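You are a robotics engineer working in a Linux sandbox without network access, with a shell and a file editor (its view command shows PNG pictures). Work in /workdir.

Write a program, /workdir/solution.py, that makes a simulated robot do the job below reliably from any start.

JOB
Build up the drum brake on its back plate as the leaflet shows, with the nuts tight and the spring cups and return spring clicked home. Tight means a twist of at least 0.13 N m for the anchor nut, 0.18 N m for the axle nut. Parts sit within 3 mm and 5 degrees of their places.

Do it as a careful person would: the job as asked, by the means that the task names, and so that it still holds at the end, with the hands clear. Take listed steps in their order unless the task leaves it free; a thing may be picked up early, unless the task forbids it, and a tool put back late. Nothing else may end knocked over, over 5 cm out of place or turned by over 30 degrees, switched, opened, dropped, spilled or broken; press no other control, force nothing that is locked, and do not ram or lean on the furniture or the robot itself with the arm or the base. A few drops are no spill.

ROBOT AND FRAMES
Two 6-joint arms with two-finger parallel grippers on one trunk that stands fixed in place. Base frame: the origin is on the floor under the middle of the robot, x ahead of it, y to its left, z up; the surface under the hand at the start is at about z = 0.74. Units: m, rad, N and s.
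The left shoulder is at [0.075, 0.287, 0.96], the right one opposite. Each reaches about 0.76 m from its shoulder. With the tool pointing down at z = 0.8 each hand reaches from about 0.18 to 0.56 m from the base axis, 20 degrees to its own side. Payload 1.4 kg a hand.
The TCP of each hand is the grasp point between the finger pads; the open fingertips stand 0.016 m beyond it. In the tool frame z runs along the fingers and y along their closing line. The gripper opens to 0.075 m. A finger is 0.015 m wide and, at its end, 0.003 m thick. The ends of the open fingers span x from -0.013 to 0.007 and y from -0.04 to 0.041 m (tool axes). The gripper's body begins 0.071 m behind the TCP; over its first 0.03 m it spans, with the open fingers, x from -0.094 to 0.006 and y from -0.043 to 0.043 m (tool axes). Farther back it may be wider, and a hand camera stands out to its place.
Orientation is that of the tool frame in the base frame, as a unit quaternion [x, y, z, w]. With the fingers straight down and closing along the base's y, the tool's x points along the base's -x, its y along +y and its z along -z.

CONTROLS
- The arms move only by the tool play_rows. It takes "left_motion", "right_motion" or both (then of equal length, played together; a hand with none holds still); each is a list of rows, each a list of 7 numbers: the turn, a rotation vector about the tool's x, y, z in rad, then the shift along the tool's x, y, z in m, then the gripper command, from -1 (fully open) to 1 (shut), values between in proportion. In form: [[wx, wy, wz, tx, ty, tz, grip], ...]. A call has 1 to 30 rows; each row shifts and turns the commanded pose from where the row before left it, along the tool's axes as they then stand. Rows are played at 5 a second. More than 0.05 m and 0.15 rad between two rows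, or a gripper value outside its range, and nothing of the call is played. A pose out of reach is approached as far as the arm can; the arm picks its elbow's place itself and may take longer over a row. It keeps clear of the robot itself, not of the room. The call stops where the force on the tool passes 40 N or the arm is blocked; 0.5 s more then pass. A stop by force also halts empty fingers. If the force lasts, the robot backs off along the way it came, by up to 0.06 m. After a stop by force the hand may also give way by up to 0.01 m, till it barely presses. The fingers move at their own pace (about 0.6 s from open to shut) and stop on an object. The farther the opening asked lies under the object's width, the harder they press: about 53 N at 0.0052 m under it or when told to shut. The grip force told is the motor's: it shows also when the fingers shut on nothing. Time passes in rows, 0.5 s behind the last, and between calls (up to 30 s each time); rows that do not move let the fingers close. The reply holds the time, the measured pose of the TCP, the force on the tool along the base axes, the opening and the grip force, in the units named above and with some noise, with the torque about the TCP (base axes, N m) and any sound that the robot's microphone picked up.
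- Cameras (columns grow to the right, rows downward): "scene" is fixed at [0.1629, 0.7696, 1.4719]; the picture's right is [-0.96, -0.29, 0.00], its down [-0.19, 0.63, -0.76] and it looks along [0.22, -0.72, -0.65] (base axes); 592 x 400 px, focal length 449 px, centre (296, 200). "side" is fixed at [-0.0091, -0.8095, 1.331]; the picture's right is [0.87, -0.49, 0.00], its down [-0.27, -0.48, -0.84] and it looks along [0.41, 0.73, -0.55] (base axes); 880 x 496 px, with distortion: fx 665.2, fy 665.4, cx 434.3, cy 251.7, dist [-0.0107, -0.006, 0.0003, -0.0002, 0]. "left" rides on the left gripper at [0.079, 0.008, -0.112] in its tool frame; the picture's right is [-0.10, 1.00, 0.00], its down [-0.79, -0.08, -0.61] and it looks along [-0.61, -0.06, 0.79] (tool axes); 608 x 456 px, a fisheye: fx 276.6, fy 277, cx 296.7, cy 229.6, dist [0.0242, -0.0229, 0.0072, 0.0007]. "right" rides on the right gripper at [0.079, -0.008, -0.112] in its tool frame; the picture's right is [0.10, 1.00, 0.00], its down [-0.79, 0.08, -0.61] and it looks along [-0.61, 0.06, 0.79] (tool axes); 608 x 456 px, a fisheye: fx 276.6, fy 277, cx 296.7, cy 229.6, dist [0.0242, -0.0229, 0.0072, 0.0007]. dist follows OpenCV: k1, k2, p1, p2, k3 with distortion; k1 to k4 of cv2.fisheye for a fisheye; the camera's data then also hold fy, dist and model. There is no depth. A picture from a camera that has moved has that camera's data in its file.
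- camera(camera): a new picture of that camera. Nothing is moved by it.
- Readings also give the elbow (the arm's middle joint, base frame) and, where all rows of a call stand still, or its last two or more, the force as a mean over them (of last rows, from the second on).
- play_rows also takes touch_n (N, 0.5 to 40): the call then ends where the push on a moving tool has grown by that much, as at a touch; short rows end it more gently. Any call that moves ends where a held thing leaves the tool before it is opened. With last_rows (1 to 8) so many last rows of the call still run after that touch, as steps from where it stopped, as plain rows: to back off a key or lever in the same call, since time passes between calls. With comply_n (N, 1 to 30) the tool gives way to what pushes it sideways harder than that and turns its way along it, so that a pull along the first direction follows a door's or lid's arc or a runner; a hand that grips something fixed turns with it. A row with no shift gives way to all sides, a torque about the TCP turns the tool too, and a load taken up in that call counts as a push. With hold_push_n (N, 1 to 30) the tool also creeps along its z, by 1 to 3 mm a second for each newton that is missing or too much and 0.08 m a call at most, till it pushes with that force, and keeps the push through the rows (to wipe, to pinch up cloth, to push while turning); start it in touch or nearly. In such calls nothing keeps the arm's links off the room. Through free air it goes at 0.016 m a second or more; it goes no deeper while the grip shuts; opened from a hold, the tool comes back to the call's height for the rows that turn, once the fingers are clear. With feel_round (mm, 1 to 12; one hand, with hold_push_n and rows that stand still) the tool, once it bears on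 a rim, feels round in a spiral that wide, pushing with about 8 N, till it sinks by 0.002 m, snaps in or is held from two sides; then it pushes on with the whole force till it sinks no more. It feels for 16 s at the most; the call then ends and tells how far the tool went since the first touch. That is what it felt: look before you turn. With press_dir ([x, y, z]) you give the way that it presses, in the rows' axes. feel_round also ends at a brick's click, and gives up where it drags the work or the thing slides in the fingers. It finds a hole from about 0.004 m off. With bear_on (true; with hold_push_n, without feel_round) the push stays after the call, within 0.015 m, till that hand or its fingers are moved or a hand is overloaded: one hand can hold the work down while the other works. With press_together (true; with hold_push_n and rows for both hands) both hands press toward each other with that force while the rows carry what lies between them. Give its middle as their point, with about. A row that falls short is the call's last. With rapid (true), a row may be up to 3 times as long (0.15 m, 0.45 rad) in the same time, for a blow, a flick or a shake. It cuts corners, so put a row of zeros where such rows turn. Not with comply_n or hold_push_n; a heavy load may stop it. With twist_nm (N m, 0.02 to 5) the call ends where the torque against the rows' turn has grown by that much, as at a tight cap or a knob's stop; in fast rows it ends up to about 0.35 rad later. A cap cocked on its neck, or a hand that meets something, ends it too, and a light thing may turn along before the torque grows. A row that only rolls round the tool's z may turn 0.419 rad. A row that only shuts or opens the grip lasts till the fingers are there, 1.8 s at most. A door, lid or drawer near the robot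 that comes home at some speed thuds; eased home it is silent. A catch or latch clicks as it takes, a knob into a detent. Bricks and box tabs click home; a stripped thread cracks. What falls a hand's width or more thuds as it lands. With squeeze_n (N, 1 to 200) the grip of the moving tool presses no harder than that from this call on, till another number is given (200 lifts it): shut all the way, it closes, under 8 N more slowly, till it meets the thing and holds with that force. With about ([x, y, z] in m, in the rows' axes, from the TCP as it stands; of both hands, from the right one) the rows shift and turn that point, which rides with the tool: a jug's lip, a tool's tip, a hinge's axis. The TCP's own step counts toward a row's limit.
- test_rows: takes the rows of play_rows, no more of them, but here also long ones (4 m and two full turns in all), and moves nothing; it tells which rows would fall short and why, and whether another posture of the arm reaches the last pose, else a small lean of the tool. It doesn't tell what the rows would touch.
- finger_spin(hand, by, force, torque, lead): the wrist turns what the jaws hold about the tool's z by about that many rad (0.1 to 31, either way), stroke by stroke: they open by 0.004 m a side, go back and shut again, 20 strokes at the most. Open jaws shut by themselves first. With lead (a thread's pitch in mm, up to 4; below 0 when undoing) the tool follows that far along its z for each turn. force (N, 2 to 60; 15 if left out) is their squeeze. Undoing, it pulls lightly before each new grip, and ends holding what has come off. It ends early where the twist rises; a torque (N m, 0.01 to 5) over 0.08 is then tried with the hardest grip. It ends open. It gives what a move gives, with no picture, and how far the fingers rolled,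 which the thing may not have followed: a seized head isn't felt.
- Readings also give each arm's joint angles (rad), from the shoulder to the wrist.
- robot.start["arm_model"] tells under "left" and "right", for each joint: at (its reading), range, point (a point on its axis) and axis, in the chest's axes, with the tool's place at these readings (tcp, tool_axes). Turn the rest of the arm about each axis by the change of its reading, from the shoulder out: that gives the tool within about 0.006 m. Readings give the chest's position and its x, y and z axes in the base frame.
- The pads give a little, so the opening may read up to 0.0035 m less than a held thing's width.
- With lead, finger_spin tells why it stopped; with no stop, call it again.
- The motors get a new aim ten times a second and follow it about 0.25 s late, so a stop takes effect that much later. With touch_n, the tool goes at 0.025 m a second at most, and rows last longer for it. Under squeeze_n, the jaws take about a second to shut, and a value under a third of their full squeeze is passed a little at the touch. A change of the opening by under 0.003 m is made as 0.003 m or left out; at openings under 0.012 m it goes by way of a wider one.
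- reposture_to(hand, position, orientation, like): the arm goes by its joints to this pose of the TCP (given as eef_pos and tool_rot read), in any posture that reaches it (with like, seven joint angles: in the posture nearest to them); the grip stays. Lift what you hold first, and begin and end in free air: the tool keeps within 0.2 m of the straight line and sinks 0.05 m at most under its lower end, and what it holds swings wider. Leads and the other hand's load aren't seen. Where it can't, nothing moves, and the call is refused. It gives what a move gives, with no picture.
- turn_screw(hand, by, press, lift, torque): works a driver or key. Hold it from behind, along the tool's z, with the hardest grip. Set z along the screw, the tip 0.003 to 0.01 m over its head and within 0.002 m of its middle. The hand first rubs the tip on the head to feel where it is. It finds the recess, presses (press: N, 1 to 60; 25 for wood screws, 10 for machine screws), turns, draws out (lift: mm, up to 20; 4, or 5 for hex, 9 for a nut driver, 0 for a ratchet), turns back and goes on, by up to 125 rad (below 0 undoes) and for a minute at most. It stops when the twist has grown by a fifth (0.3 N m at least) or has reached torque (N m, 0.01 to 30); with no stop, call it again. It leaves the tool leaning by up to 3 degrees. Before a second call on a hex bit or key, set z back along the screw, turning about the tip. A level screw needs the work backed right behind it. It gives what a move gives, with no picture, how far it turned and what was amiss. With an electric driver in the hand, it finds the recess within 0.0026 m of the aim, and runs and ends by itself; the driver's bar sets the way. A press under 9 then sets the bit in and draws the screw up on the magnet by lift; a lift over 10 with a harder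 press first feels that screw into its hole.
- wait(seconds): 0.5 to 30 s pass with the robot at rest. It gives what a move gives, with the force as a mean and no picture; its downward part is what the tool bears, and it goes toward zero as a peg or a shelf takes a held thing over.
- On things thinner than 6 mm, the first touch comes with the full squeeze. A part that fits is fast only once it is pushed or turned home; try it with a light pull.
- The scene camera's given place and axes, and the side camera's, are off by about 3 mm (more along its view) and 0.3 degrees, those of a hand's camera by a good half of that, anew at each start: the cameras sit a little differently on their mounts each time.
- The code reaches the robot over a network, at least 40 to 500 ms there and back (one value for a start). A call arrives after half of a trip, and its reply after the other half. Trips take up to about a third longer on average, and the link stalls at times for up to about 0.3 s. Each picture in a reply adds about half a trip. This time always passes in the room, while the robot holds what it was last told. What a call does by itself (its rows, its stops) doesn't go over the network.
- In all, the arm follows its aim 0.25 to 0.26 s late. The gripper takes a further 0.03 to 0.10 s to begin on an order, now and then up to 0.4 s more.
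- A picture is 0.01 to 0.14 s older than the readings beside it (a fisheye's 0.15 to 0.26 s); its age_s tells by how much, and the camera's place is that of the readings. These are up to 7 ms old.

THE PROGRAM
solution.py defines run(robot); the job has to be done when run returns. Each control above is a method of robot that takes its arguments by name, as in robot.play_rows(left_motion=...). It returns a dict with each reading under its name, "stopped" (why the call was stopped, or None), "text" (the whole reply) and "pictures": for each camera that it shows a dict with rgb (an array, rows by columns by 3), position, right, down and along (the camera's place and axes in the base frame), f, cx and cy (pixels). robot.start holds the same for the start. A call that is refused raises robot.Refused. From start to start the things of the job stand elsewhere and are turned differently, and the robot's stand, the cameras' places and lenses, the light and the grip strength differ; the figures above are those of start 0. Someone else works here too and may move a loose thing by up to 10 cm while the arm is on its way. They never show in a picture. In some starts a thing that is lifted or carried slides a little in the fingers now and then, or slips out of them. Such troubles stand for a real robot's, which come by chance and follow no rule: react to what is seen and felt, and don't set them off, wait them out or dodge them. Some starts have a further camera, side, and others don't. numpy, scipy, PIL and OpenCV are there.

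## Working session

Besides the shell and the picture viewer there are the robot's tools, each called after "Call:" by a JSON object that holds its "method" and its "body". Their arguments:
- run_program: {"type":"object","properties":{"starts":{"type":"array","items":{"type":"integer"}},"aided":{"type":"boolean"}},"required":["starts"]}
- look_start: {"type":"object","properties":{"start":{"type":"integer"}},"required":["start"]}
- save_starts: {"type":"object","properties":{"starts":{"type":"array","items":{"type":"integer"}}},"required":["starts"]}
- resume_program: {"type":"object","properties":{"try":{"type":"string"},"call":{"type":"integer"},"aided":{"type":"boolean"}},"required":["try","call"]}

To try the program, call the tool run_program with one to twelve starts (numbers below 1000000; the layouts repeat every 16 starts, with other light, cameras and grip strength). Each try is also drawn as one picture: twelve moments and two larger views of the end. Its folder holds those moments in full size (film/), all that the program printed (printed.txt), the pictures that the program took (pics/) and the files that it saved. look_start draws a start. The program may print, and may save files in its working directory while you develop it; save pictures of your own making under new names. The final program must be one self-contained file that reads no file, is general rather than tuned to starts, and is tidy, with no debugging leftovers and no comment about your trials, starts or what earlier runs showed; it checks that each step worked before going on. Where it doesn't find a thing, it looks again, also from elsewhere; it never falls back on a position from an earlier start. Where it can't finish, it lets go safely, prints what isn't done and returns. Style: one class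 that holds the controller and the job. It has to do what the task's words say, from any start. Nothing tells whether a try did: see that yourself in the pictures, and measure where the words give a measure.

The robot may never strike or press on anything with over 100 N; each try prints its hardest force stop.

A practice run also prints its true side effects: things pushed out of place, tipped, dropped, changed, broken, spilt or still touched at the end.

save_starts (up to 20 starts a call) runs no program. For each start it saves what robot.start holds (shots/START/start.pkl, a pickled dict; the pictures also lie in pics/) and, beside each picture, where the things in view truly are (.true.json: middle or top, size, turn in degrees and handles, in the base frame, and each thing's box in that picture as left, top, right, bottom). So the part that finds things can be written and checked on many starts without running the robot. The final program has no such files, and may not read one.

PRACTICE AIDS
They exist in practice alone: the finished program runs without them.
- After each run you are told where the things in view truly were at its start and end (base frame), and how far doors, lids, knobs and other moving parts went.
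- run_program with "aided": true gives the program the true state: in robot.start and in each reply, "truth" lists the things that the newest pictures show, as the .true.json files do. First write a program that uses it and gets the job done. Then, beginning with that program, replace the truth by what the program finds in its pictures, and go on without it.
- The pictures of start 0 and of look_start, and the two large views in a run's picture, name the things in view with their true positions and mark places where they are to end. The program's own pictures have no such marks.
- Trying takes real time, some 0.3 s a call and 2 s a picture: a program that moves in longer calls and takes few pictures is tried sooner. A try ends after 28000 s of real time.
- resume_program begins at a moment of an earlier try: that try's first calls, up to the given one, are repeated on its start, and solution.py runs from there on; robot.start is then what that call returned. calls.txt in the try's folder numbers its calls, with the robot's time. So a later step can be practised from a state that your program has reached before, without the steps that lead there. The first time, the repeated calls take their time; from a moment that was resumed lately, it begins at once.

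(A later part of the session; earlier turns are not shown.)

View /workdir/tmp/m.png

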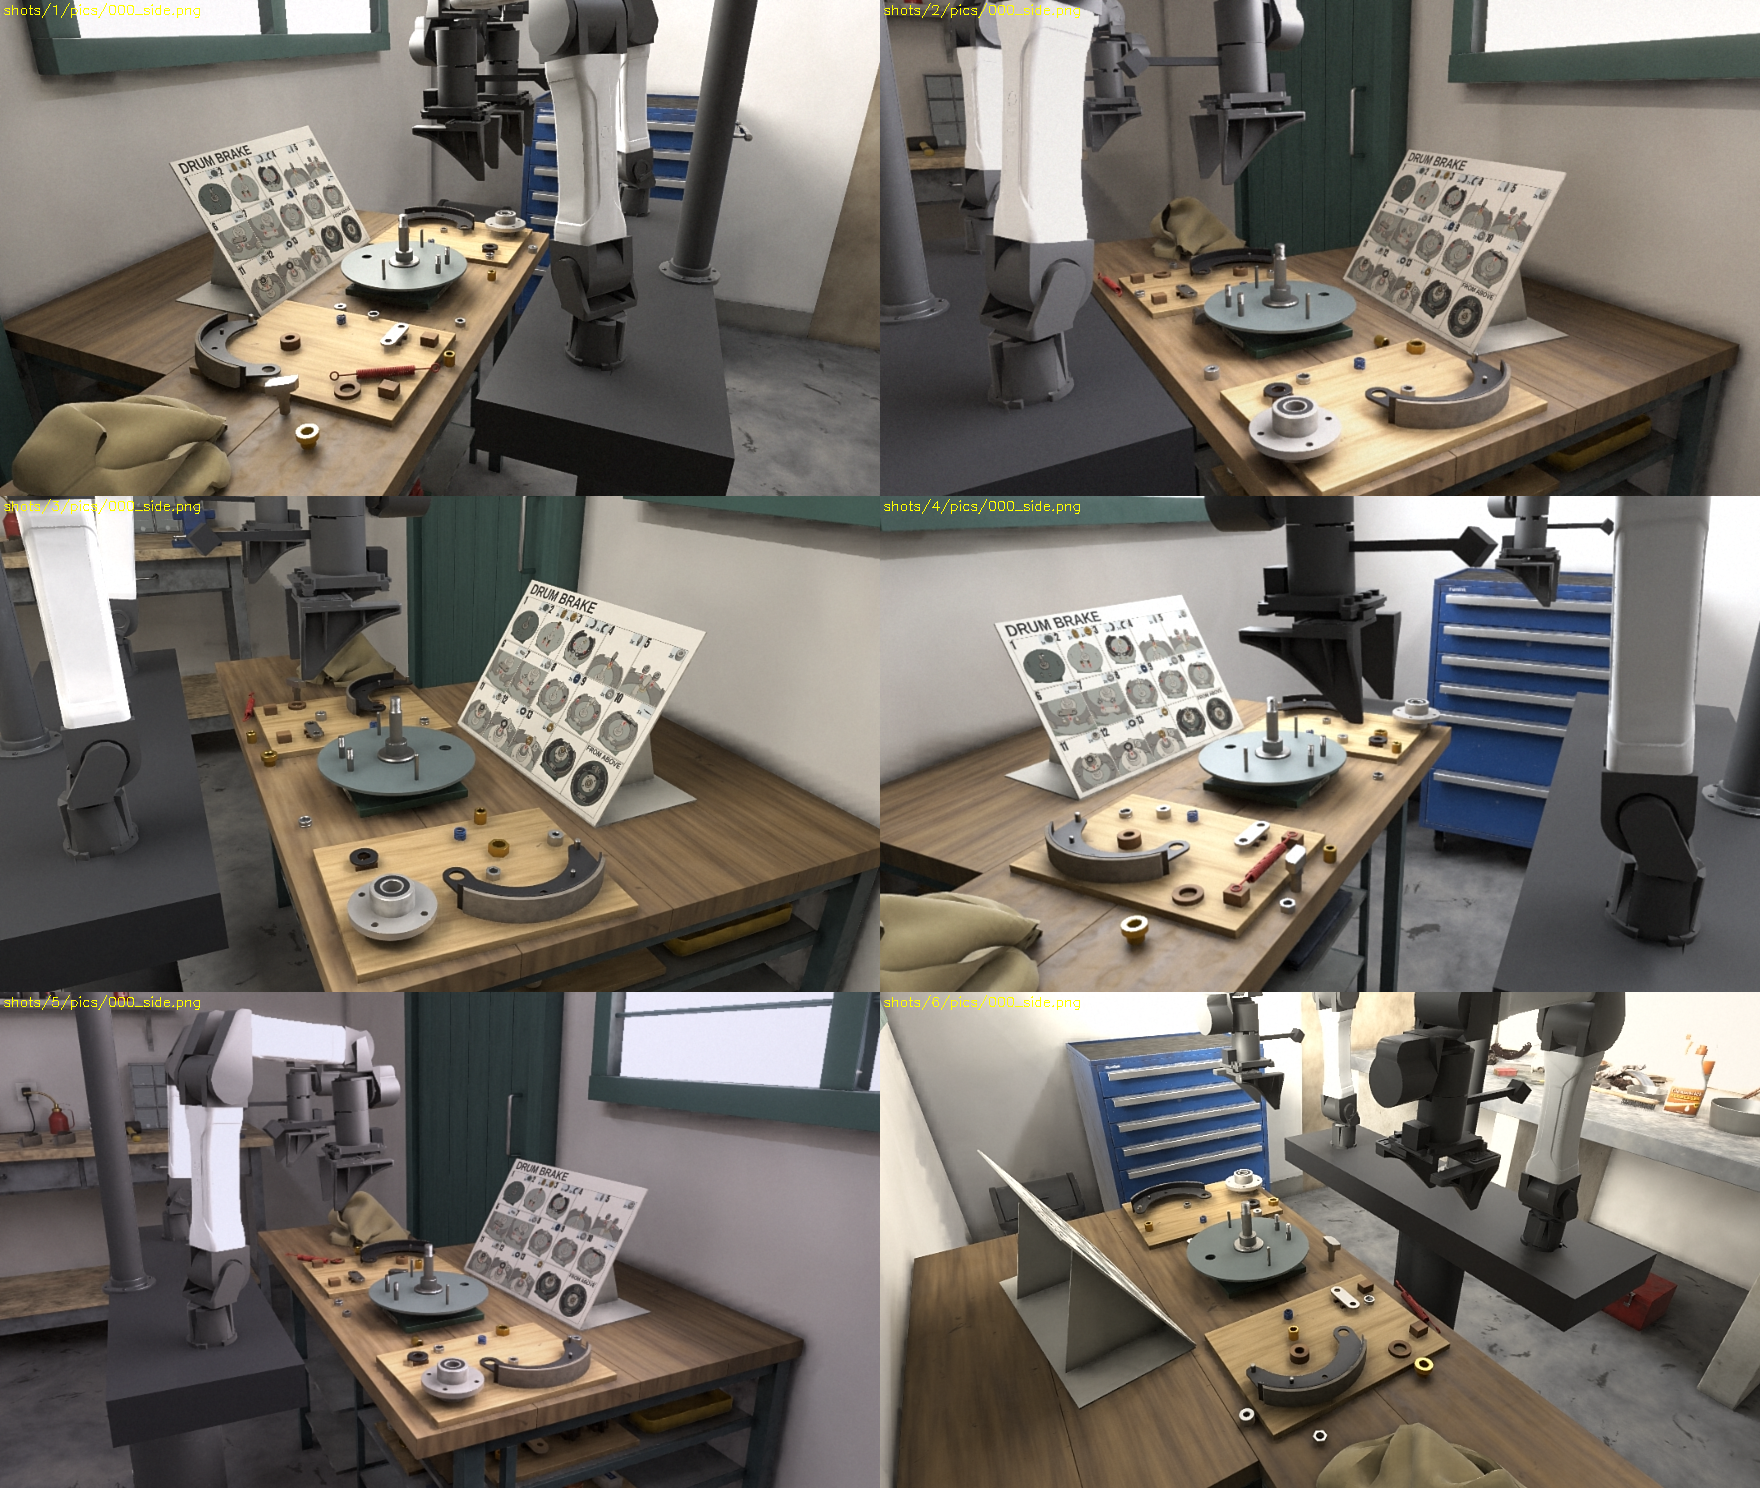

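```bash
cd /workdir; python3 - <<'E'
import json,glob,collections
D=collections.defaultdict(list)
for s in range(16):
    T={}
    for f in glob.glob(f'/workdir/shots/{s}/pics/*.true.json'):
        for t in json.load(open(f))['things']:
            T[(t['name'],tuple(t['centre']))]=t
    for k in sorted(T):
        t=T[k]; D[t['name']].append((s,t['centre'],t['yaw'],t['tilt']))
for n,L in D.items():
    print(n)
    for s in range(16):
        print('   %2d'%s,' | '.join('%.3f %.3f %.3f y%4d t%3d'%(*c,y,t) for ss,c,y,t in L if ss==s))
E
```

```text
alloy hub
    0 0.274 -0.383 0.778 y-166 t  0
    1 0.345 -0.365 0.778 y -90 t  0
    2 0.298 -0.358 0.778 y-142 t  0
    3 0.334 -0.410 0.778 y -92 t  0
    4 0.462 -0.431 0.778 y-136 t  0
    5 0.391 -0.419 0.778 y -88 t  0
    6 0.312 -0.391 0.778 y-160 t  0
    7 0.395 -0.415 0.778 y -90 t  0
    8 0.373 -0.412 0.778 y -91 t  0
    9 0.395 -0.315 0.778 y -90 t  0
   10 0.442 -0.410 0.778 y -89 t  0
   11 0.348 -0.243 0.778 y 175 t  0
   12 0.340 -0.437 0.778 y -78 t  0
   13 0.407 -0.385 0.778 y -53 t  0
   14 0.425 -0.429 0.778 y -90 t  0
   15 0.345 -0.315 0.778 y -90 t  0
anchor bush
    0 0.504 0.201 0.762 y -19 t  0 | 0.513 -0.274 0.762 y  94 t  0
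    1 0.274 0.209 0.750 y-126 t  0 | 0.304 -0.116 0.750 y   6 t  0
    2 0.443 0.123 0.750 y 165 t  0 | 0.558 -0.161 0.749 y   2 t 90
    3 0.266 0.177 0.750 y-144 t  0 | 0.517 -0.248 0.762 y-102 t  0
    4 0.415 0.129 0.750 y -57 t  0 | 0.450 -0.264 0.762 y  -2 t  0
    5 0.419 -0.217 0.749 y   2 t 90 | 0.587 0.166 0.762 y -86 t  0
    6 0.499 0.175 0.762 y 105 t  0 | 0.588 -0.314 0.762 y  -4 t  0
    7 0.605 0.342 0.750 y-107 t  0 | 0.617 -0.250 0.762 y-178 t  0
    8 0.372 -0.210 0.749 y  -2 t 90 | 0.594 0.188 0.762 y  91 t  0
    9 0.518 -0.110 0.749 y   0 t 90 | 0.614 0.165 0.749 y   0 t 90
   10 0.406 -0.029 0.750 y 171 t  0 | 0.603 -0.327 0.762 y  99 t  0
   11 0.355 0.203 0.750 y 155 t  0 | 0.466 -0.157 0.762 y 143 t  0
   12 0.558 -0.340 0.762 y 120 t  0 | 0.612 0.184 0.762 y  90 t  0
   13 0.369 -0.175 0.750 y  96 t  0 | 0.474 0.373 0.762 y 146 t  0
   14 0.410 -0.256 0.762 y-145 t  0 | 0.489 0.346 0.749 y-180 t 90
   15 0.266 0.094 0.750 y -78 t  0 | 0.393 -0.184 0.762 y -13 t  0
anchor link
    0 0.322 0.193 0.762 y -90 t  0
    1 0.372 0.193 0.762 y -90 t  0
    2 0.372 0.193 0.762 y -90 t  0
    3 0.372 0.143 0.762 y -90 t  0
    4 0.522 0.143 0.762 y -90 t  0
    5 0.422 0.143 0.762 y -90 t  0
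    6 0.372 0.143 0.762 y -90 t  0
    7 0.422 0.143 0.762 y -90 t  0
    8 0.422 0.143 0.762 y -90 t  0
    9 0.422 0.243 0.762 y -90 t  0
   10 0.457 0.142 0.762 y -90 t  0
   11 0.418 0.308 0.762 y -88 t  0
   12 0.372 0.143 0.762 y -90 t  0
   13 0.472 0.193 0.762 y -90 t  0
   14 0.472 0.143 0.762 y -90 t  0
   15 0.372 0.243 0.762 y -90 t  0
anchor nut
    0 0.231 -0.068 0.745 y-168 t  0
    1 0.299 0.087 0.745 y  20 t  0
    2 0.424 0.435 0.745 y  58 t  0
    3 0.429 0.070 0.748 y-179 t 90
    4 0.415 0.252 0.745 y -91 t  0
    5 0.346 -0.022 0.745 y  30 t  0
    6 0.567 0.357 0.745 y 123 t  0
    7 0.497 0.400 0.745 y 180 t  0
    8 0.578 0.380 0.745 y -89 t  0
    9 0.510 0.462 0.745 y  92 t  0
   10 0.372 -0.018 0.745 y  -6 t  0
   11 0.388 0.391 0.757 y  48 t  0
   12 0.496 0.057 0.745 y  39 t180
   13 0.407 0.447 0.745 y-132 t  0
   14 0.751 0.287 0.745 y  18 t  0
   15 0.530 0.210 0.757 y -11 t  0
black axle washer
    0 0.295 -0.240 0.762 y -90 t  0
    1 0.345 -0.240 0.762 y -90 t  0
    2 0.336 -0.245 0.762 y -89 t  0
    3 0.338 -0.286 0.762 y -92 t  0
    4 0.495 -0.290 0.762 y -90 t  0
    5 0.387 -0.294 0.762 y -88 t  0
    6 0.335 -0.298 0.762 y -91 t  0
    7 0.395 -0.290 0.762 y -90 t  0
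    8 0.375 -0.287 0.762 y -91 t  0
    9 0.395 -0.190 0.762 y -90 t  0
   10 0.441 -0.285 0.762 y -89 t  0
   11 0.389 -0.134 0.762 y -92 t  0
   12 0.338 -0.294 0.762 y -90 t  0
   13 0.445 -0.240 0.762 y -90 t  0
   14 0.425 -0.304 0.762 y -90 t  0
   15 0.345 -0.190 0.762 y -90 t  0
blue steady spring
    0 0.430 -0.225 0.759 y -90 t  0 | 0.430 0.175 0.759 y -90 t  0
    1 0.480 -0.225 0.759 y -90 t  0 | 0.480 0.175 0.759 y -90 t  0
    2 0.471 -0.227 0.759 y -89 t  0 | 0.480 0.175 0.759 y -90 t  0
    3 0.474 -0.276 0.759 y -92 t  0 | 0.480 0.125 0.759 y -90 t  0
    4 0.630 -0.275 0.759 y -90 t  0 | 0.630 0.125 0.759 y -90 t  0
    5 0.521 -0.275 0.759 y -88 t  0 | 0.530 0.125 0.759 y -90 t  0
    6 0.470 -0.285 0.759 y -91 t  0 | 0.480 0.125 0.759 y -90 t  0
    7 0.530 -0.275 0.759 y -90 t  0 | 0.530 0.125 0.759 y -90 t  0
    8 0.510 -0.274 0.759 y -91 t  0 | 0.530 0.125 0.759 y -90 t  0
    9 0.530 -0.175 0.759 y -90 t  0 | 0.530 0.225 0.759 y -90 t  0
   10 0.565 0.123 0.759 y -90 t  0 | 0.575 -0.269 0.759 y -89 t  0
   11 0.525 -0.124 0.759 y -92 t  0 | 0.526 0.294 0.759 y -88 t  0
   12 0.473 -0.279 0.759 y -90 t  0 | 0.480 0.125 0.759 y -90 t  0
   13 0.580 -0.225 0.759 y -90 t  0 | 0.580 0.175 0.759 y -90 t  0
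   14 0.560 -0.288 0.759 y -90 t  0 | 0.580 0.125 0.759 y -90 t  0
   15 0.480 -0.175 0.759 y -90 t  0 | 0.480 0.225 0.759 y -90 t  0
brake camshaft
    0 0.465 0.270 0.777 y -90 t  0
    1 0.435 0.399 0.765 y -55 t  0
    2 0.363 0.096 0.749 y  91 t 86
    3 0.384 0.354 0.765 y  26 t  0
    4 0.424 0.211 0.765 y 180 t  0
    5 0.496 0.069 0.765 y  53 t  0
    6 0.302 -0.001 0.765 y 174 t  0
    7 0.343 -0.045 0.765 y -75 t  0
    8 0.580 0.120 0.777 y 174 t  0
    9 0.578 0.462 0.765 y-147 t  0
   10 0.674 0.116 0.777 y-167 t  0
   11 0.558 0.390 0.777 y -88 t  0
   12 0.515 0.220 0.777 y -90 t  0
   13 0.482 0.282 0.777 y-116 t  0
   14 0.478 0.387 0.765 y 117 t  0
   15 0.412 0.463 0.765 y 130 t  0
cam roller
    0 0.361 0.126 0.751 y   5 t 90 | 0.548 -0.254 0.759 y   8 t  0
    1 0.261 -0.298 0.747 y  74 t  0 | 0.513 0.123 0.747 y 142 t  0
    2 0.295 -0.127 0.747 y  82 t  0 | 0.562 0.219 0.759 y   7 t  0
    3 0.401 0.210 0.759 y-104 t  0 | 0.586 -0.332 0.759 y-105 t  0
    4 0.560 -0.274 0.759 y  68 t  0 | 0.675 0.132 0.759 y -53 t  0
    5 0.593 0.128 0.759 y -55 t  0 | 0.690 -0.326 0.747 y -80 t180
    6 0.348 -0.246 0.759 y  71 t  0 | 0.635 0.276 0.747 y 171 t  0
    7 0.329 -0.270 0.752 y 127 t 43 | 0.625 0.127 0.759 y-171 t  0
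    8 0.439 0.341 0.747 y -39 t  0 | 0.521 -0.215 0.750 y 178 t 90
    9 0.559 0.277 0.759 y -83 t  0 | 0.631 -0.114 0.750 y   1 t 90
   10 0.516 -0.268 0.759 y  39 t  0 | 0.626 0.345 0.747 y-113 t  0
   11 0.379 -0.086 0.759 y  44 t  0 | 0.591 0.228 0.747 y -49 t180
   12 0.572 -0.247 0.759 y  12 t  0 | 0.581 0.074 0.750 y 179 t 90
   13 0.664 -0.255 0.759 y 180 t  0 | 0.744 0.299 0.747 y  73 t  0
   14 0.484 -0.258 0.759 y 108 t  0 | 0.662 0.170 0.759 y  86 t  0
   15 0.414 -0.138 0.759 y 120 t  0 | 0.616 0.280 0.759 y  93 t  0
flanged cam bush
    0 0.441 0.405 0.750 y -48 t  0
    1 0.371 0.441 0.750 y 110 t  0
    2 0.503 0.403 0.750 y-118 t  0
    3 0.280 0.070 0.750 y -28 t  0
    4 0.537 0.369 0.750 y-179 t  0
    5 0.501 0.361 0.750 y 171 t  0
    6 0.367 0.342 0.750 y  95 t  0
    7 0.413 0.248 0.762 y -19 t  0
    8 0.404 0.259 0.762 y -80 t  0
    9 0.346 0.168 0.750 y  76 t  0
   10 0.436 0.273 0.762 y-127 t  0
   11 0.398 0.533 0.750 y -16 t  0
   12 0.348 0.362 0.756 y   6 t147
   13 0.414 0.085 0.750 y  -1 t180
   14 0.611 0.368 0.750 y 161 t  0
   15 0.371 0.308 0.762 y -91 t  0
left trailer brakeshoe
    0 0.464 0.313 0.769 y -90 t  0
    1 0.582 0.321 0.763 y-132 t  8
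    2 0.514 0.313 0.769 y -90 t  0
    3 0.529 0.269 0.770 y -40 t  1
    4 0.664 0.263 0.769 y -90 t  0
    5 0.564 0.263 0.769 y -90 t  0
    6 0.514 0.263 0.769 y -90 t  0
    7 0.586 0.227 0.770 y  91 t  1
    8 0.564 0.263 0.769 y -90 t  0
    9 0.564 0.363 0.769 y -90 t  0
   10 0.601 0.261 0.769 y -90 t  0
   11 0.556 0.433 0.769 y -88 t  0
   12 0.514 0.263 0.769 y -90 t  0
   13 0.614 0.313 0.769 y -90 t  0
   14 0.614 0.263 0.769 y -90 t  0
   15 0.514 0.363 0.769 y -90 t  0
right trailer brakeshoe
    0 0.465 -0.363 0.769 y -90 t  0
    1 0.515 -0.363 0.769 y -90 t  0
    2 0.509 -0.364 0.769 y -89 t  0
    3 0.503 -0.415 0.769 y -92 t  0
    4 0.665 -0.413 0.769 y -90 t  0
    5 0.560 -0.412 0.769 y -88 t  0
    6 0.502 -0.424 0.769 y -91 t  0
    7 0.565 -0.413 0.769 y -90 t  0
    8 0.542 -0.412 0.769 y -91 t  0
    9 0.565 -0.313 0.769 y -90 t  0
   10 0.611 -0.407 0.769 y -89 t  0
   11 0.554 -0.263 0.769 y -92 t  0
   12 0.506 -0.418 0.769 y -90 t  0
   13 0.615 -0.363 0.769 y -90 t  0
   14 0.595 -0.426 0.769 y -90 t  0
   15 0.514 -0.313 0.769 y -90 t  0
spring cup
    0 0.295 0.355 0.756 y 170 t  0 | 0.520 -0.161 0.744 y  62 t180
    1 0.333 -0.199 0.756 y 175 t  0 | 0.438 0.139 0.756 y-113 t  0
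    2 0.297 0.237 0.756 y 133 t  0 | 0.384 -0.224 0.756 y 151 t  0
    3 0.294 -0.144 0.744 y  41 t  0 | 0.577 0.119 0.756 y-174 t  0
    4 0.449 -0.160 0.744 y -22 t  0 | 0.726 0.154 0.756 y 157 t  0
    5 0.349 0.044 0.744 y-157 t  0 | 0.436 -0.273 0.756 y-175 t  0
    6 0.335 0.167 0.756 y  72 t  0 | 0.523 -0.225 0.744 y  11 t180
    7 0.324 0.208 0.744 y 158 t  0 | 0.400 -0.223 0.744 y  82 t  0
    8 0.347 -0.065 0.744 y  16 t  0 | 0.397 -0.335 0.756 y  54 t  0
    9 0.312 -0.281 0.744 y 172 t  0 | 0.363 0.333 0.756 y 177 t  0
   10 0.381 -0.093 0.744 y 112 t  0 | 0.444 0.382 0.744 y  74 t  0
   11 0.354 0.134 0.744 y  85 t  0 | 0.428 -0.300 0.756 y -46 t  0
   12 0.265 0.258 0.744 y  31 t  0 | 0.518 -0.336 0.756 y 117 t  0
   13 0.384 -0.023 0.744 y -14 t  0 | 0.619 0.228 0.756 y-105 t  0
   14 0.394 -0.151 0.744 y-121 t  0 | 0.403 0.193 0.756 y 156 t  0
   15 0.323 0.499 0.744 y   3 t  0 | 0.506 -0.121 0.744 y   6 t  0
```

Call:
{"method": "look_start", "body": {"start": 7}}

```text
time_s: 0.0
left_eef_pos: [0.2819, 0.4356, 1.0215]
left_tool_rot: [-0.006, 1.0, 0.004, -0.005]
left_contact_force: [0.3, -0.6, 0.4]
left_wrist_torque: [-0.01, 0.0, -0.01]
left_grip_width: 0.0751
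left_finger_force: 0.1
left_joint angles: [-0.466, 0.119, 0.0, 1.536, 1.492, 1.581, -0.456]
left_elbow: [0.106, 0.323, 1.2221]
right_eef_pos: [0.2932, -0.1555, 1.0246]
right_tool_rot: [-0.006, 1.0, 0.007, -0.003]
right_contact_force: [-0.3, -0.6, -0.6]
right_wrist_torque: [0.04, -0.01, 0.01]
right_grip_width: 0.0751
right_finger_force: 0.1
right_joint angles: [0.473, 0.168, 0.0, 1.466, 1.506, 1.555, 0.461]
right_elbow: [0.1171, -0.2709, 1.2198]
chest position: [-0.0, 0.0, 0.96]
chest axes: [[1.0, 0.0004, 0.0], [-0.0004, 1.0, 0.0], [0.0, 0.0, 1.0]]
pictures: runs/002_start7/pics/000_scene.png, runs/002_start7/pics/000_right.png, runs/002_start7/pics/000_left.png, runs/002_start7/pics/000_side.png
```

```bash
cd /workdir; cat > tools/geo.py <<'E'
import numpy as np, cv2, json, pickle
from scipy.spatial.transform import Rotation as Rot
def loadcam(path):
    c=json.load(open(path.replace('.png','.json')))
    c={k:(np.array(v) if isinstance(v,list) else v) for k,v in c.items()}
    c['rgb']=cv2.imread(path)[:,:,::-1].copy()
    return c
def camR(c):
    R=np.array([c['right'],c['down'],c['along']]).T
    u,_,v=np.linalg.svd(R); return u@v
def project_c(c,P):
    P=np.asarray(P,float); x,y,z=P[...,0],P[...,1],P[...,2]
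    fy=c.get('fy',c['f'])
    if c.get('model')=='fisheye':
        r=np.hypot(x,y)+1e-12; th=np.arctan2(r,z); k=c['dist']; t2=th*th
        d=th*(1+t2*(k[0]+t2*(k[1]+t2*(k[2]+t2*k[3]))))
        a,b=x/r*d,y/r*d
    else:
        a,b=x/z,y/z
        if 'dist' in c:
            k1,k2,p1,p2,k3=c['dist']; r2=a*a+b*b; g=1+r2*(k1+r2*(k2+r2*k3))
            a,b=a*g+2*p1*a*b+p2*(r2+2*a*a), b*g+p1*(r2+2*b*b)+2*p2*a*b
    return np.stack([c['f']*a+c['cx'],fy*b+c['cy']],-1)
def project(c,P):
    return project_c(c,(np.asarray(P,float)-c['position'])@camR(c))
def ray_c(c,uv):
    uv=np.asarray(uv,float); fy=c.get('fy',c['f'])
    a=(uv[...,0]-c['cx'])/c['f']; b=(uv[...,1]-c['cy'])/fy
    if c.get('model')=='fisheye':
        d=np.hypot(a,b)+1e-12; th=d.copy(); k=c['dist']
        for _ in range(12):
            t2=th*th; th=d/(1+t2*(k[0]+t2*(k[1]+t2*(k[2]+t2*k[3]))))
        return np.stack([a/d*np.sin(th),b/d*np.sin(th),np.cos(th)],-1)
    x,y=a.copy(),b.copy()
    if 'dist' in c:
        k1,k2,p1,p2,k3=c['dist']
        for _ in range(12):
            r2=x*x+y*y; g=1+r2*(k1+r2*(k2+r2*k3))
            x,y=(a-2*p1*x*y-p2*(r2+2*x*x))/g,(b-p1*(r2+2*y*y)-2*p2*x*y)/g
    v=np.stack([x,y,np.ones_like(x)],-1); return v/np.linalg.norm(v,axis=-1,keepdims=True)
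def ray(c,uv): return ray_c(c,uv)@camR(c).T
def onz(c,uv,z):
    d=ray(c,uv); return c['position']+d*((z-c['position'][2])/d[...,2])[...,None]
def tri(cs,uvs):
    A=np.zeros((3,3)); b=np.zeros(3)
    for c,uv in zip(cs,uvs):
        d=ray(c,uv); M=np.eye(3)-np.outer(d,d); A+=M; b+=M@c['position']
    return np.linalg.solve(A,b)
def ortho(c,x0,x1,y0,y1,z,res=0.001):
    # picture up = +x, left = +y
    xs=np.arange(x1,x0,-res); ys=np.arange(y1,y0,-res)
    X,Y=np.meshgrid(xs,ys,indexing='ij'); P=np.stack([X,Y,np.full_like(X,z)],-1)
    uv=project(c,P).astype(np.float32)
    return cv2.remap(c['rgb'],uv[...,0],uv[...,1],cv2.INTER_CUBIC)
E
python3 - <<'E'
import sys; sys.path.insert(0,'/workdir/tools')
from geo import *
a=loadcam('/workdir/shots/0/pics/000_scene.png'); b=loadcam('/workdir/shots/0/pics/000_side.png')
for n,p,q in [('TL',(188,53),(533,24)),('TR',(71,141),(693,95)),('BR',(159,243),(586,272)),('spindle',(297,152),(421,174)),('hole',(264,181),(467,216))]:
    print(n,tri([a,b],[p,q]))
for n,p,q in [('TL',(71,141),(533,24)),('TR',(188,53),(693,95)),('BL',(159,243),(461,163))]:
    P=tri([a,b],[p,q]); print(n,P,project(a,P),project(b,P))
E
```

```text
TL [ 0.61929512 -0.0022221   1.0889315 ]
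TR [1.00081849 0.0190209  0.86532462]
BR [0.8111328  0.02542544 0.534545  ]
spindle [ 0.40525137 -0.02990642  0.89043695]
hole [ 0.48894047 -0.02568602  0.7920242 ]
TL [0.77525083 0.21547979 1.00453975] [ 70.83760831 140.77733478] [532.85316601  24.23012269]
TR [ 0.74648445 -0.20267506  1.00742153] [188.55426536  54.03540691] [694.21934057  93.2669498 ]
BL [0.63411075 0.21537655 0.75970982] [163.11232313 246.77490164] [465.42775908 158.90136922]
```

```bash
cd /workdir; cat > tools/base.py <<'E'
import numpy as np, pickle, time
from scipy.spatial.transform import Rotation as Rot
np.set_printoptions(precision=4,suppress=True,linewidth=200)
DOWN=np.array([[-1,0,0],[0,1,0],[0,0,-1.]])
def rz(a): return Rot.from_euler('z',a).as_matrix()
def ry(a): return Rot.from_euler('y',a).as_matrix()
def rx(a): return Rot.from_euler('x',a).as_matrix()
class B:
    def __init__(s,robot):
        s.r=robot; s.last=robot.start; s.cmd={h:s.pose(h) for h in('left','right')}; s.g={'left':-1,'right':-1}; s.log=[]
    def pose(s,h): return np.array(s.last[h+'_eef_pos']),Rot.from_quat(s.last[h+'_tool_rot']).as_matrix()
    def rows(s,h,p,R,step=0.03,turn=0.12,n=None):
        p0,R0=s.cmd[h]; w=Rot.from_matrix(R0.T@R).as_rotvec()
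        if n is None: n=max(1,int(np.ceil(max(np.linalg.norm(p-p0)/step,np.linalg.norm(w)/turn))))
        out=[]; Rk=R0
        for k in range(n):
            out.append([*(w/n),*(Rk.T@(p-p0)/n),s.g[h]]); Rk=Rk@Rot.from_rotvec(w/n).as_matrix()
        return [[float(v) for v in r] for r in out]
    def go(s,h,p,R,step=0.03,turn=0.12,hold=0,quiet=False,**kw):
        p=np.array(p,float); rows=s.rows(h,p,R,step,turn)+[[0,0,0,0,0,0,s.g[h]]]*hold
        for i in range(0,len(rows),30):
            s.last=s.r.play_rows(**{h+'_motion':rows[i:i+30]},**kw)
        s.cmd[h]=(p,R); pm,Rm=s.pose(h)
        if not quiet: print(h,'t',s.last['time_s'],'cmd',p,'err mm',(pm-p)*1e3,'deg',np.degrees(Rot.from_matrix(Rm@R.T).as_rotvec()),'F',s.last[h+'_contact_force'],s.last['stopped'],list(s.last.get('pictures',{})))
        return s.last
    def cam(s,c):
        r=s.r.camera(camera=c); return r
E
cat tools/base.py > solution.py; cat >> solution.py <<'E'
def run(robot):
    b=B(robot)
    n=np.array([0.866,-0.06,-0.5]); up=np.array([0.5,-0.034,0.866]); lat=np.cross(up,n)
    c0=np.array([0.69,0.006,0.885])
    first=True
    for h,sg in(('left',1),('right',-1)):
        home=b.cmd[h]
        for l in (0.15,0.05):
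          for u in (0.11,0.04,-0.03):
            # tool z tilted down from the normal by 20 deg
            R=rz(-0.068)@ry(-np.radians(42))@DOWN
            tgt=c0+lat*l*sg+up*(u-0.035)
            campos=tgt-n*0.175
            p=campos-R@np.array([0.079,0,-0.112])
            print('tip clearance',-(p+R[:,2]*0.016-c0)@n, p)
            if first: print(robot.test_rows(**{h+'_motion':b.rows(h,p,R,n=5)})['text'])
            r=b.go(h,p,R,hold=2)
            if first: print(r['text'])
            r=b.cam(h)
            if first: print(r['text'], r.keys())
            first=False
        b.go(h,b.cmd[h][0]+[-0.05,0.05*sg,0.12],b.cmd[h][1])
        b.go(h,home[0]+[0,0.1*sg,0],home[1])
E
```

```text
(no output)
```

Call:
{"method": "run_program", "body": {"starts": [0], "aided": true}}

```text
start 0: the program ran to its end; ended at 36 s after 29 calls; force stops 0; side effects: none; picture: runs/003_start0/film.png
truly, at the start (base frame, m): anchor bush middle [0.504, 0.201, 0.762], turned -19.0 degrees; left trailer brakeshoe middle [0.464, 0.313, 0.769], turned -90.0 degrees; cam roller middle [0.361, 0.126, 0.751], turned 5.0 degrees; blue steady spring middle [0.43, 0.175, 0.759], turned -90.0 degrees; anchor bush middle [0.513, -0.274, 0.762], turned 94.0 degrees; right trailer brakeshoe middle [0.465, -0.363, 0.769], turned -90.0 degrees; cam roller middle [0.548, -0.254, 0.759], turned 8.0 degrees; blue steady spring middle [0.43, -0.225, 0.759], turned -90.0 degrees; flanged cam bush middle [0.441, 0.405, 0.75], turned -48.0 degrees; brake camshaft middle [0.465, 0.27, 0.777], turned -90.0 degrees; anchor link middle [0.322, 0.193, 0.762], turned -90.0 degrees; alloy hub middle [0.274, -0.383, 0.778], turned -166.0 degrees; black axle washer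 middle [0.295, -0.24, 0.762], turned -90.0 degrees; spring cup middle [0.295, 0.355, 0.756], turned 170.0 degrees; anchor nut middle [0.231, -0.068, 0.745], turned -168.0 degrees; spring cup middle [0.52, -0.161, 0.744], turned 62.0 degrees
truly, at the end (base frame, m): anchor bush middle [0.504, 0.201, 0.762], turned -19.0 degrees; left trailer brakeshoe middle [0.464, 0.313, 0.769], turned -90.0 degrees; cam roller middle [0.361, 0.126, 0.751], turned 5.0 degrees; blue steady spring middle [0.43, 0.175, 0.759], turned -90.0 degrees; anchor bush middle [0.513, -0.274, 0.762], turned 94.0 degrees; right trailer brakeshoe middle [0.465, -0.363, 0.769], turned -90.0 degrees; cam roller middle [0.548, -0.254, 0.759], turned 8.0 degrees; blue steady spring middle [0.43, -0.225, 0.759], turned -90.0 degrees; flanged cam bush middle [0.441, 0.405, 0.75], turned -48.0 degrees; brake camshaft middle [0.465, 0.27, 0.777], turned -90.0 degrees; anchor link middle [0.322, 0.193, 0.762], turned -90.0 degrees; alloy hub middle [0.274, -0.383, 0.778], turned -166.0 degrees; black axle washer middle [0.295, -0.24, 0.762], turned -90.0 degrees; spring cup middle [0.295, 0.355, 0.756], turned 170.0 degrees; anchor nut middle [0.231, -0.068, 0.745], turned -168.0 degrees; spring cup middle [0.52, -0.161, 0.744], turned 62.0 degrees
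e []
tip clearance 0.029311386561430647 [0.6496 0.1596 0.8858]
left t 7.5 cmd [0.6496 0.1596 0.8858] err mm [-201.4362  -15.4221   21.3443] deg [ 1.0514 17.1215  0.7193] F [2.0, -1.1, -0.1] None []
tip clearance 0.02902578656143068 [0.7127 0.0549 1.0071]
left t 9.7 cmd [0.7127 0.0549 1.0071] err mm [-176.5402   -1.3665   -3.4513] deg [-1.6727 12.0081  0.0077] F [-1.0, 0.5, -0.3] None []
tip clearance 0.02916858656143065 [0.6777 0.0572 0.9464]
left t 11.9 cmd [0.6777 0.0572 0.9464] err mm [-207.8402    6.2535   -9.6313] deg [ 1.0764 16.6475  0.6138] F [-1.6, 0.9, -0.8] None []
tip clearance 0.029311386561430633 [0.6427 0.0596 0.8858]
left t 14.1 cmd [0.6427 0.0596 0.8858] err mm [-218.9402    2.3735    1.6887] deg [ 1.4517 16.9953  0.6294] F [2.1, -1.7, -0.3] None []
left t 16.2 cmd [0.5927 0.1096 1.0058] err mm [-180.7402   -4.3265    8.7887] deg [ 0.5514 15.0289  2.1651] F [-0.5, -0.7, -1.0] None []
left t 18.0 cmd [0.252  0.207  1.0247] err mm [ 34.8 -60.4  41. ] deg [ -0.0775 -11.3614  -1.0368] F [0.6, -0.2, 1.6] None []
tip clearance 0.029025786561430636 [ 0.6989 -0.1451  1.0072]
right t 20.9 cmd [ 0.6989 -0.1451  1.0072] err mm [-147.6482    2.2247    6.3375] deg [ 1.8376 14.7601  1.6792] F [-1.8, 0.0, -0.7] None []
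tip clearance 0.02916858656143066 [ 0.6639 -0.1427  0.9465]
right t 23.1 cmd [ 0.6639 -0.1427  0.9465] err mm [-161.4482   -4.6553    6.9575] deg [ 0.2525 16.9302  2.142 ] F [3.1, 0.7, 0.5] None []
tip clearance 0.02931138656143064 [ 0.6289 -0.1404  0.8859]
right t 25.3 cmd [ 0.6289 -0.1404  0.8859] err mm [-176.9482   -7.0353   17.2775] deg [ 0.1451 16.9337  2.1008] F [3.4, 1.1, -0.2] None []
tip clearance 0.029025786561430712 [ 0.7058 -0.0451  1.0071]
right t 27.5 cmd [ 0.7058 -0.0451  1.0071] err mm [-162.2442  -21.9709   -4.1069] deg [ 2.9479 11.2739  2.6528] F [-2.1, -2.7, -0.6] None []
tip clearance 0.02916858656143068 [ 0.6708 -0.0427  0.9465]
right t 29.6 cmd [ 0.6708 -0.0427  0.9465] err mm [-190.9442  -28.1509  -17.0869] deg [ 0.1415 16.8219  2.1016] F [2.3, 1.5, 0.0] None []
tip clearance 0.029311386561430668 [ 0.6358 -0.0404  0.8859]
right t 31.8 cmd [ 0.6358 -0.0404  0.8859] err mm [-204.9442  -28.4309   -8.0669] deg [-0.1483 17.0559  2.2323] F [2.1, 1.3, 0.7] None []
right t 34.0 cmd [ 0.5858 -0.0904  1.0059] err mm [-165.8442  -26.7309   -0.4669] deg [ 0.6251 14.5497  0.9704] F [-0.8, 0.9, -0.4] None []
right t 36.0 cmd [ 0.2952 -0.2519  1.0251] err mm [-0.6 51.8 33.4] deg [-0.858  -8.6011 -1.4328] F [1.2, 1.2, 1.4] None []
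```

```bash
cd /workdir; ls -R runs/003_start0 | head -70; head -90 runs/003_start0/printed.txt; cat runs/003_start0/calls.txt | cut -c1-200 | head -8
```

```text
runs/003_start0:
calls.txt
film
film.png
pics
printed.txt
solution.py

runs/003_start0/film:
00_0s.png
01_5s.png
02_5s.png
03_12s.png
04_18s.png
05_18s.png
06_23s.png
07_23s.png
08_30s.png
09_36s.png
10_36s.png
11_36s.png

runs/003_start0/pics:
000_left.json
000_left.png
000_right.json
000_right.png
000_scene.json
000_scene.png
000_side.json
000_side.png
003_left.json
003_left.png
006_left.json
006_left.png
008_left.json
008_left.png
010_left.json
010_left.png
013_left.json
013_left.png
015_left.json
015_left.png
020_right.json
020_right.png
023_right.json
023_right.png
025_right.json
025_right.png
027_right.json
027_right.png
030_right.json
030_right.png
032_right.json
032_right.png
tip clearance 0.029025786561430646 [0.7196 0.1549 1.007 ]
left hand would fall short: row 4, 5 (row 4: the arm can't take that pose from this posture; short by 0.077 m and 0.122 rad; no clear posture reaches the last pose from here; it does with the tool turned by [-0.035, -0.524, 0.0] rad about the base axes)
left t 3.1 cmd [0.7196 0.1549 1.007 ] err mm [-170.6362  -23.5621   19.0043] deg [-1.1671 13.3026  1.0417] F [-1.3, 0.9, 0.5] None []
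time_s: 3.1
left_eef_pos: [0.549, 0.1313, 1.026]
left_tool_rot: [0.018, 0.968, -0.022, 0.248]
left_contact_force: [-1.3, 0.9, 0.5]
left_wrist_torque: [-0.05, -0.05, 0.05]
left_grip_width: 0.0751
left_finger_force: 0.0
left_joint angles: [0.346, 0.929, 0.0, 0.293, 1.429, 1.686, 0.281]
left_elbow: [0.278, 0.2221, 1.118]
left hand out of reach, approached as far as the arm can: row 11 (row 11: the arm can't take that pose from this posture; short by 0.026 m and 0.035 rad)
right_eef_pos: [0.2952, -0.1518, 1.0251]
right_tool_rot: [-0.007, 1.0, 0.007, -0.002]
right_contact_force: [-0.6, 0.3, 0.3]
right_wrist_torque: [-0.01, -0.01, 0.02]
right_grip_width: 0.0751
right_finger_force: 0.1
right_joint angles: [0.482, 0.182, 0.0, 1.449, 1.51, 1.557, 0.468]
right_elbow: [0.1201, -0.2689, 1.22]
left joints allow a turn about the tool's z of: [0.0, -1.745]
chest position: [0.0001, -0.0001, 0.96]
chest axes: [[1.0, 0.0, 0.0], [0.0, 1.0, 0.0], [0.0, 0.0, 1.0]]
taken dict_keys(['stopped', 'text', 'taken', 'truth', 'pictures'])
tip clearance 0.02916858656143067 [0.6846 0.1572 0.9464]
left t 5.3 cmd [0.6846 0.1572 0.9464] err mm [-191.7362  -14.1421   -0.3757] deg [ 1.4629 18.5248  0.7298] F [2.0, -0.2, -0.6] None []
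tip clearance 0.029311386561430647 [0.6496 0.1596 0.8858]
left t 7.5 cmd [0.6496 0.1596 0.8858] err mm [-201.4362  -15.4221   21.3443] deg [ 1.0514 17.1215  0.7193] F [2.0, -1.1, -0.1] None []
tip clearance 0.02902578656143068 [0.7127 0.0549 1.0071]
left t 9.7 cmd [0.7127 0.0549 1.0071] err mm [-176.5402   -1.3665   -3.4513] deg [-1.6727 12.0081  0.0077] F [-1.0, 0.5, -0.3] None []
tip clearance 0.02916858656143065 [0.6777 0.0572 0.9464]
left t 11.9 cmd [0.6777 0.0572 0.9464] err mm [-207.8402    6.2535   -9.6313] deg [ 1.0764 16.6475  0.6138] F [-1.6, 0.9, -0.8] None []
tip clearance 0.029311386561430633 [0.6427 0.0596 0.8858]
left t 14.1 cmd [0.6427 0.0596 0.8858] err mm [-218.9402    2.3735    1.6887] deg [ 1.4517 16.9953  0.6294] F [2.1, -1.7, -0.3] None []
left t 16.2 cmd [0.5927 0.1096 1.0058] err mm [-180.7402   -4.3265    8.7887] deg [ 0.5514 15.0289  2.1651] F [-0.5, -0.7, -1.0] None []
left t 18.0 cmd [0.252  0.207  1.0247] err mm [ 34.8 -60.4  41. ] deg [ -0.0775 -11.3614  -1.0368] F [0.6, -0.2, 1.6] None []
tip clearance 0.029025786561430636 [ 0.6989 -0.1451  1.0072]
right t 20.9 cmd [ 0.6989 -0.1451  1.0072] err mm [-147.6482    2.2247    6.3375] deg [ 1.8376 14.7601  1.6792] F [-1.8, 0.0, -0.7] None []
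tip clearance 0.02916858656143066 [ 0.6639 -0.1427  0.9465]
right t 23.1 cmd [ 0.6639 -0.1427  0.9465] err mm [-161.4482   -4.6553    6.9575] deg [ 0.2525 16.9302  2.142 ] F [3.1, 0.7, 0.5] None []
tip clearance 0.02931138656143064 [ 0.6289 -0.1404  0.8859]
right t 25.3 cmd [ 0.6289 -0.1404  0.8859] err mm [-176.9482   -7.0353   17.2775] deg [ 0.1451 16.9337  2.1008] F [3.4, 1.1, -0.2] None []
tip clearance 0.029025786561430712 [ 0.7058 -0.0451  1.0071]
right t 27.5 cmd [ 0.7058 -0.0451  1.0071] err mm [-162.2442  -21.9709   -4.1069] deg [ 2.9479 11.2739  2.6528] F [-2.1, -2.7, -0.6] None []
tip clearance 0.02916858656143068 [ 0.6708 -0.0427  0.9465]
right t 29.6 cmd [ 0.6708 -0.0427  0.9465] err mm [-190.9442  -28.1509  -17.0869] deg [ 0.1415 16.8219  2.1016] F [2.3, 1.5, 0.0] None []
tip clearance 0.029311386561430668 [ 0.6358 -0.0404  0.8859]
right t 31.8 cmd [ 0.6358 -0.0404  0.8859] err mm [-204.9442  -28.4309   -8.0669] deg [-0.1483 17.0559  2.2323] F [2.1, 1.3, 0.7] None []
right t 34.0 cmd [ 0.5858 -0.0904  1.0059] err mm [-165.8442  -26.7309   -0.4669] deg [ 0.6251 14.5497  0.9704] F [-0.8, 0.9, -0.4] None []
right t 36.0 cmd [ 0.2952 -0.2519  1.0251] err mm [-0.6 51.8 33.4] deg [-0.858  -8.6011 -1.4328] F [1.2, 1.2, 1.4] None []
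1 0.2 s test_rows
2 3.1 s play_rows
3 3.4 s camera
4 5.3 s play_rows
5 5.6 s camera
6 7.5 s play_rows
7 7.8 s camera
8 9.7 s play_rows
```

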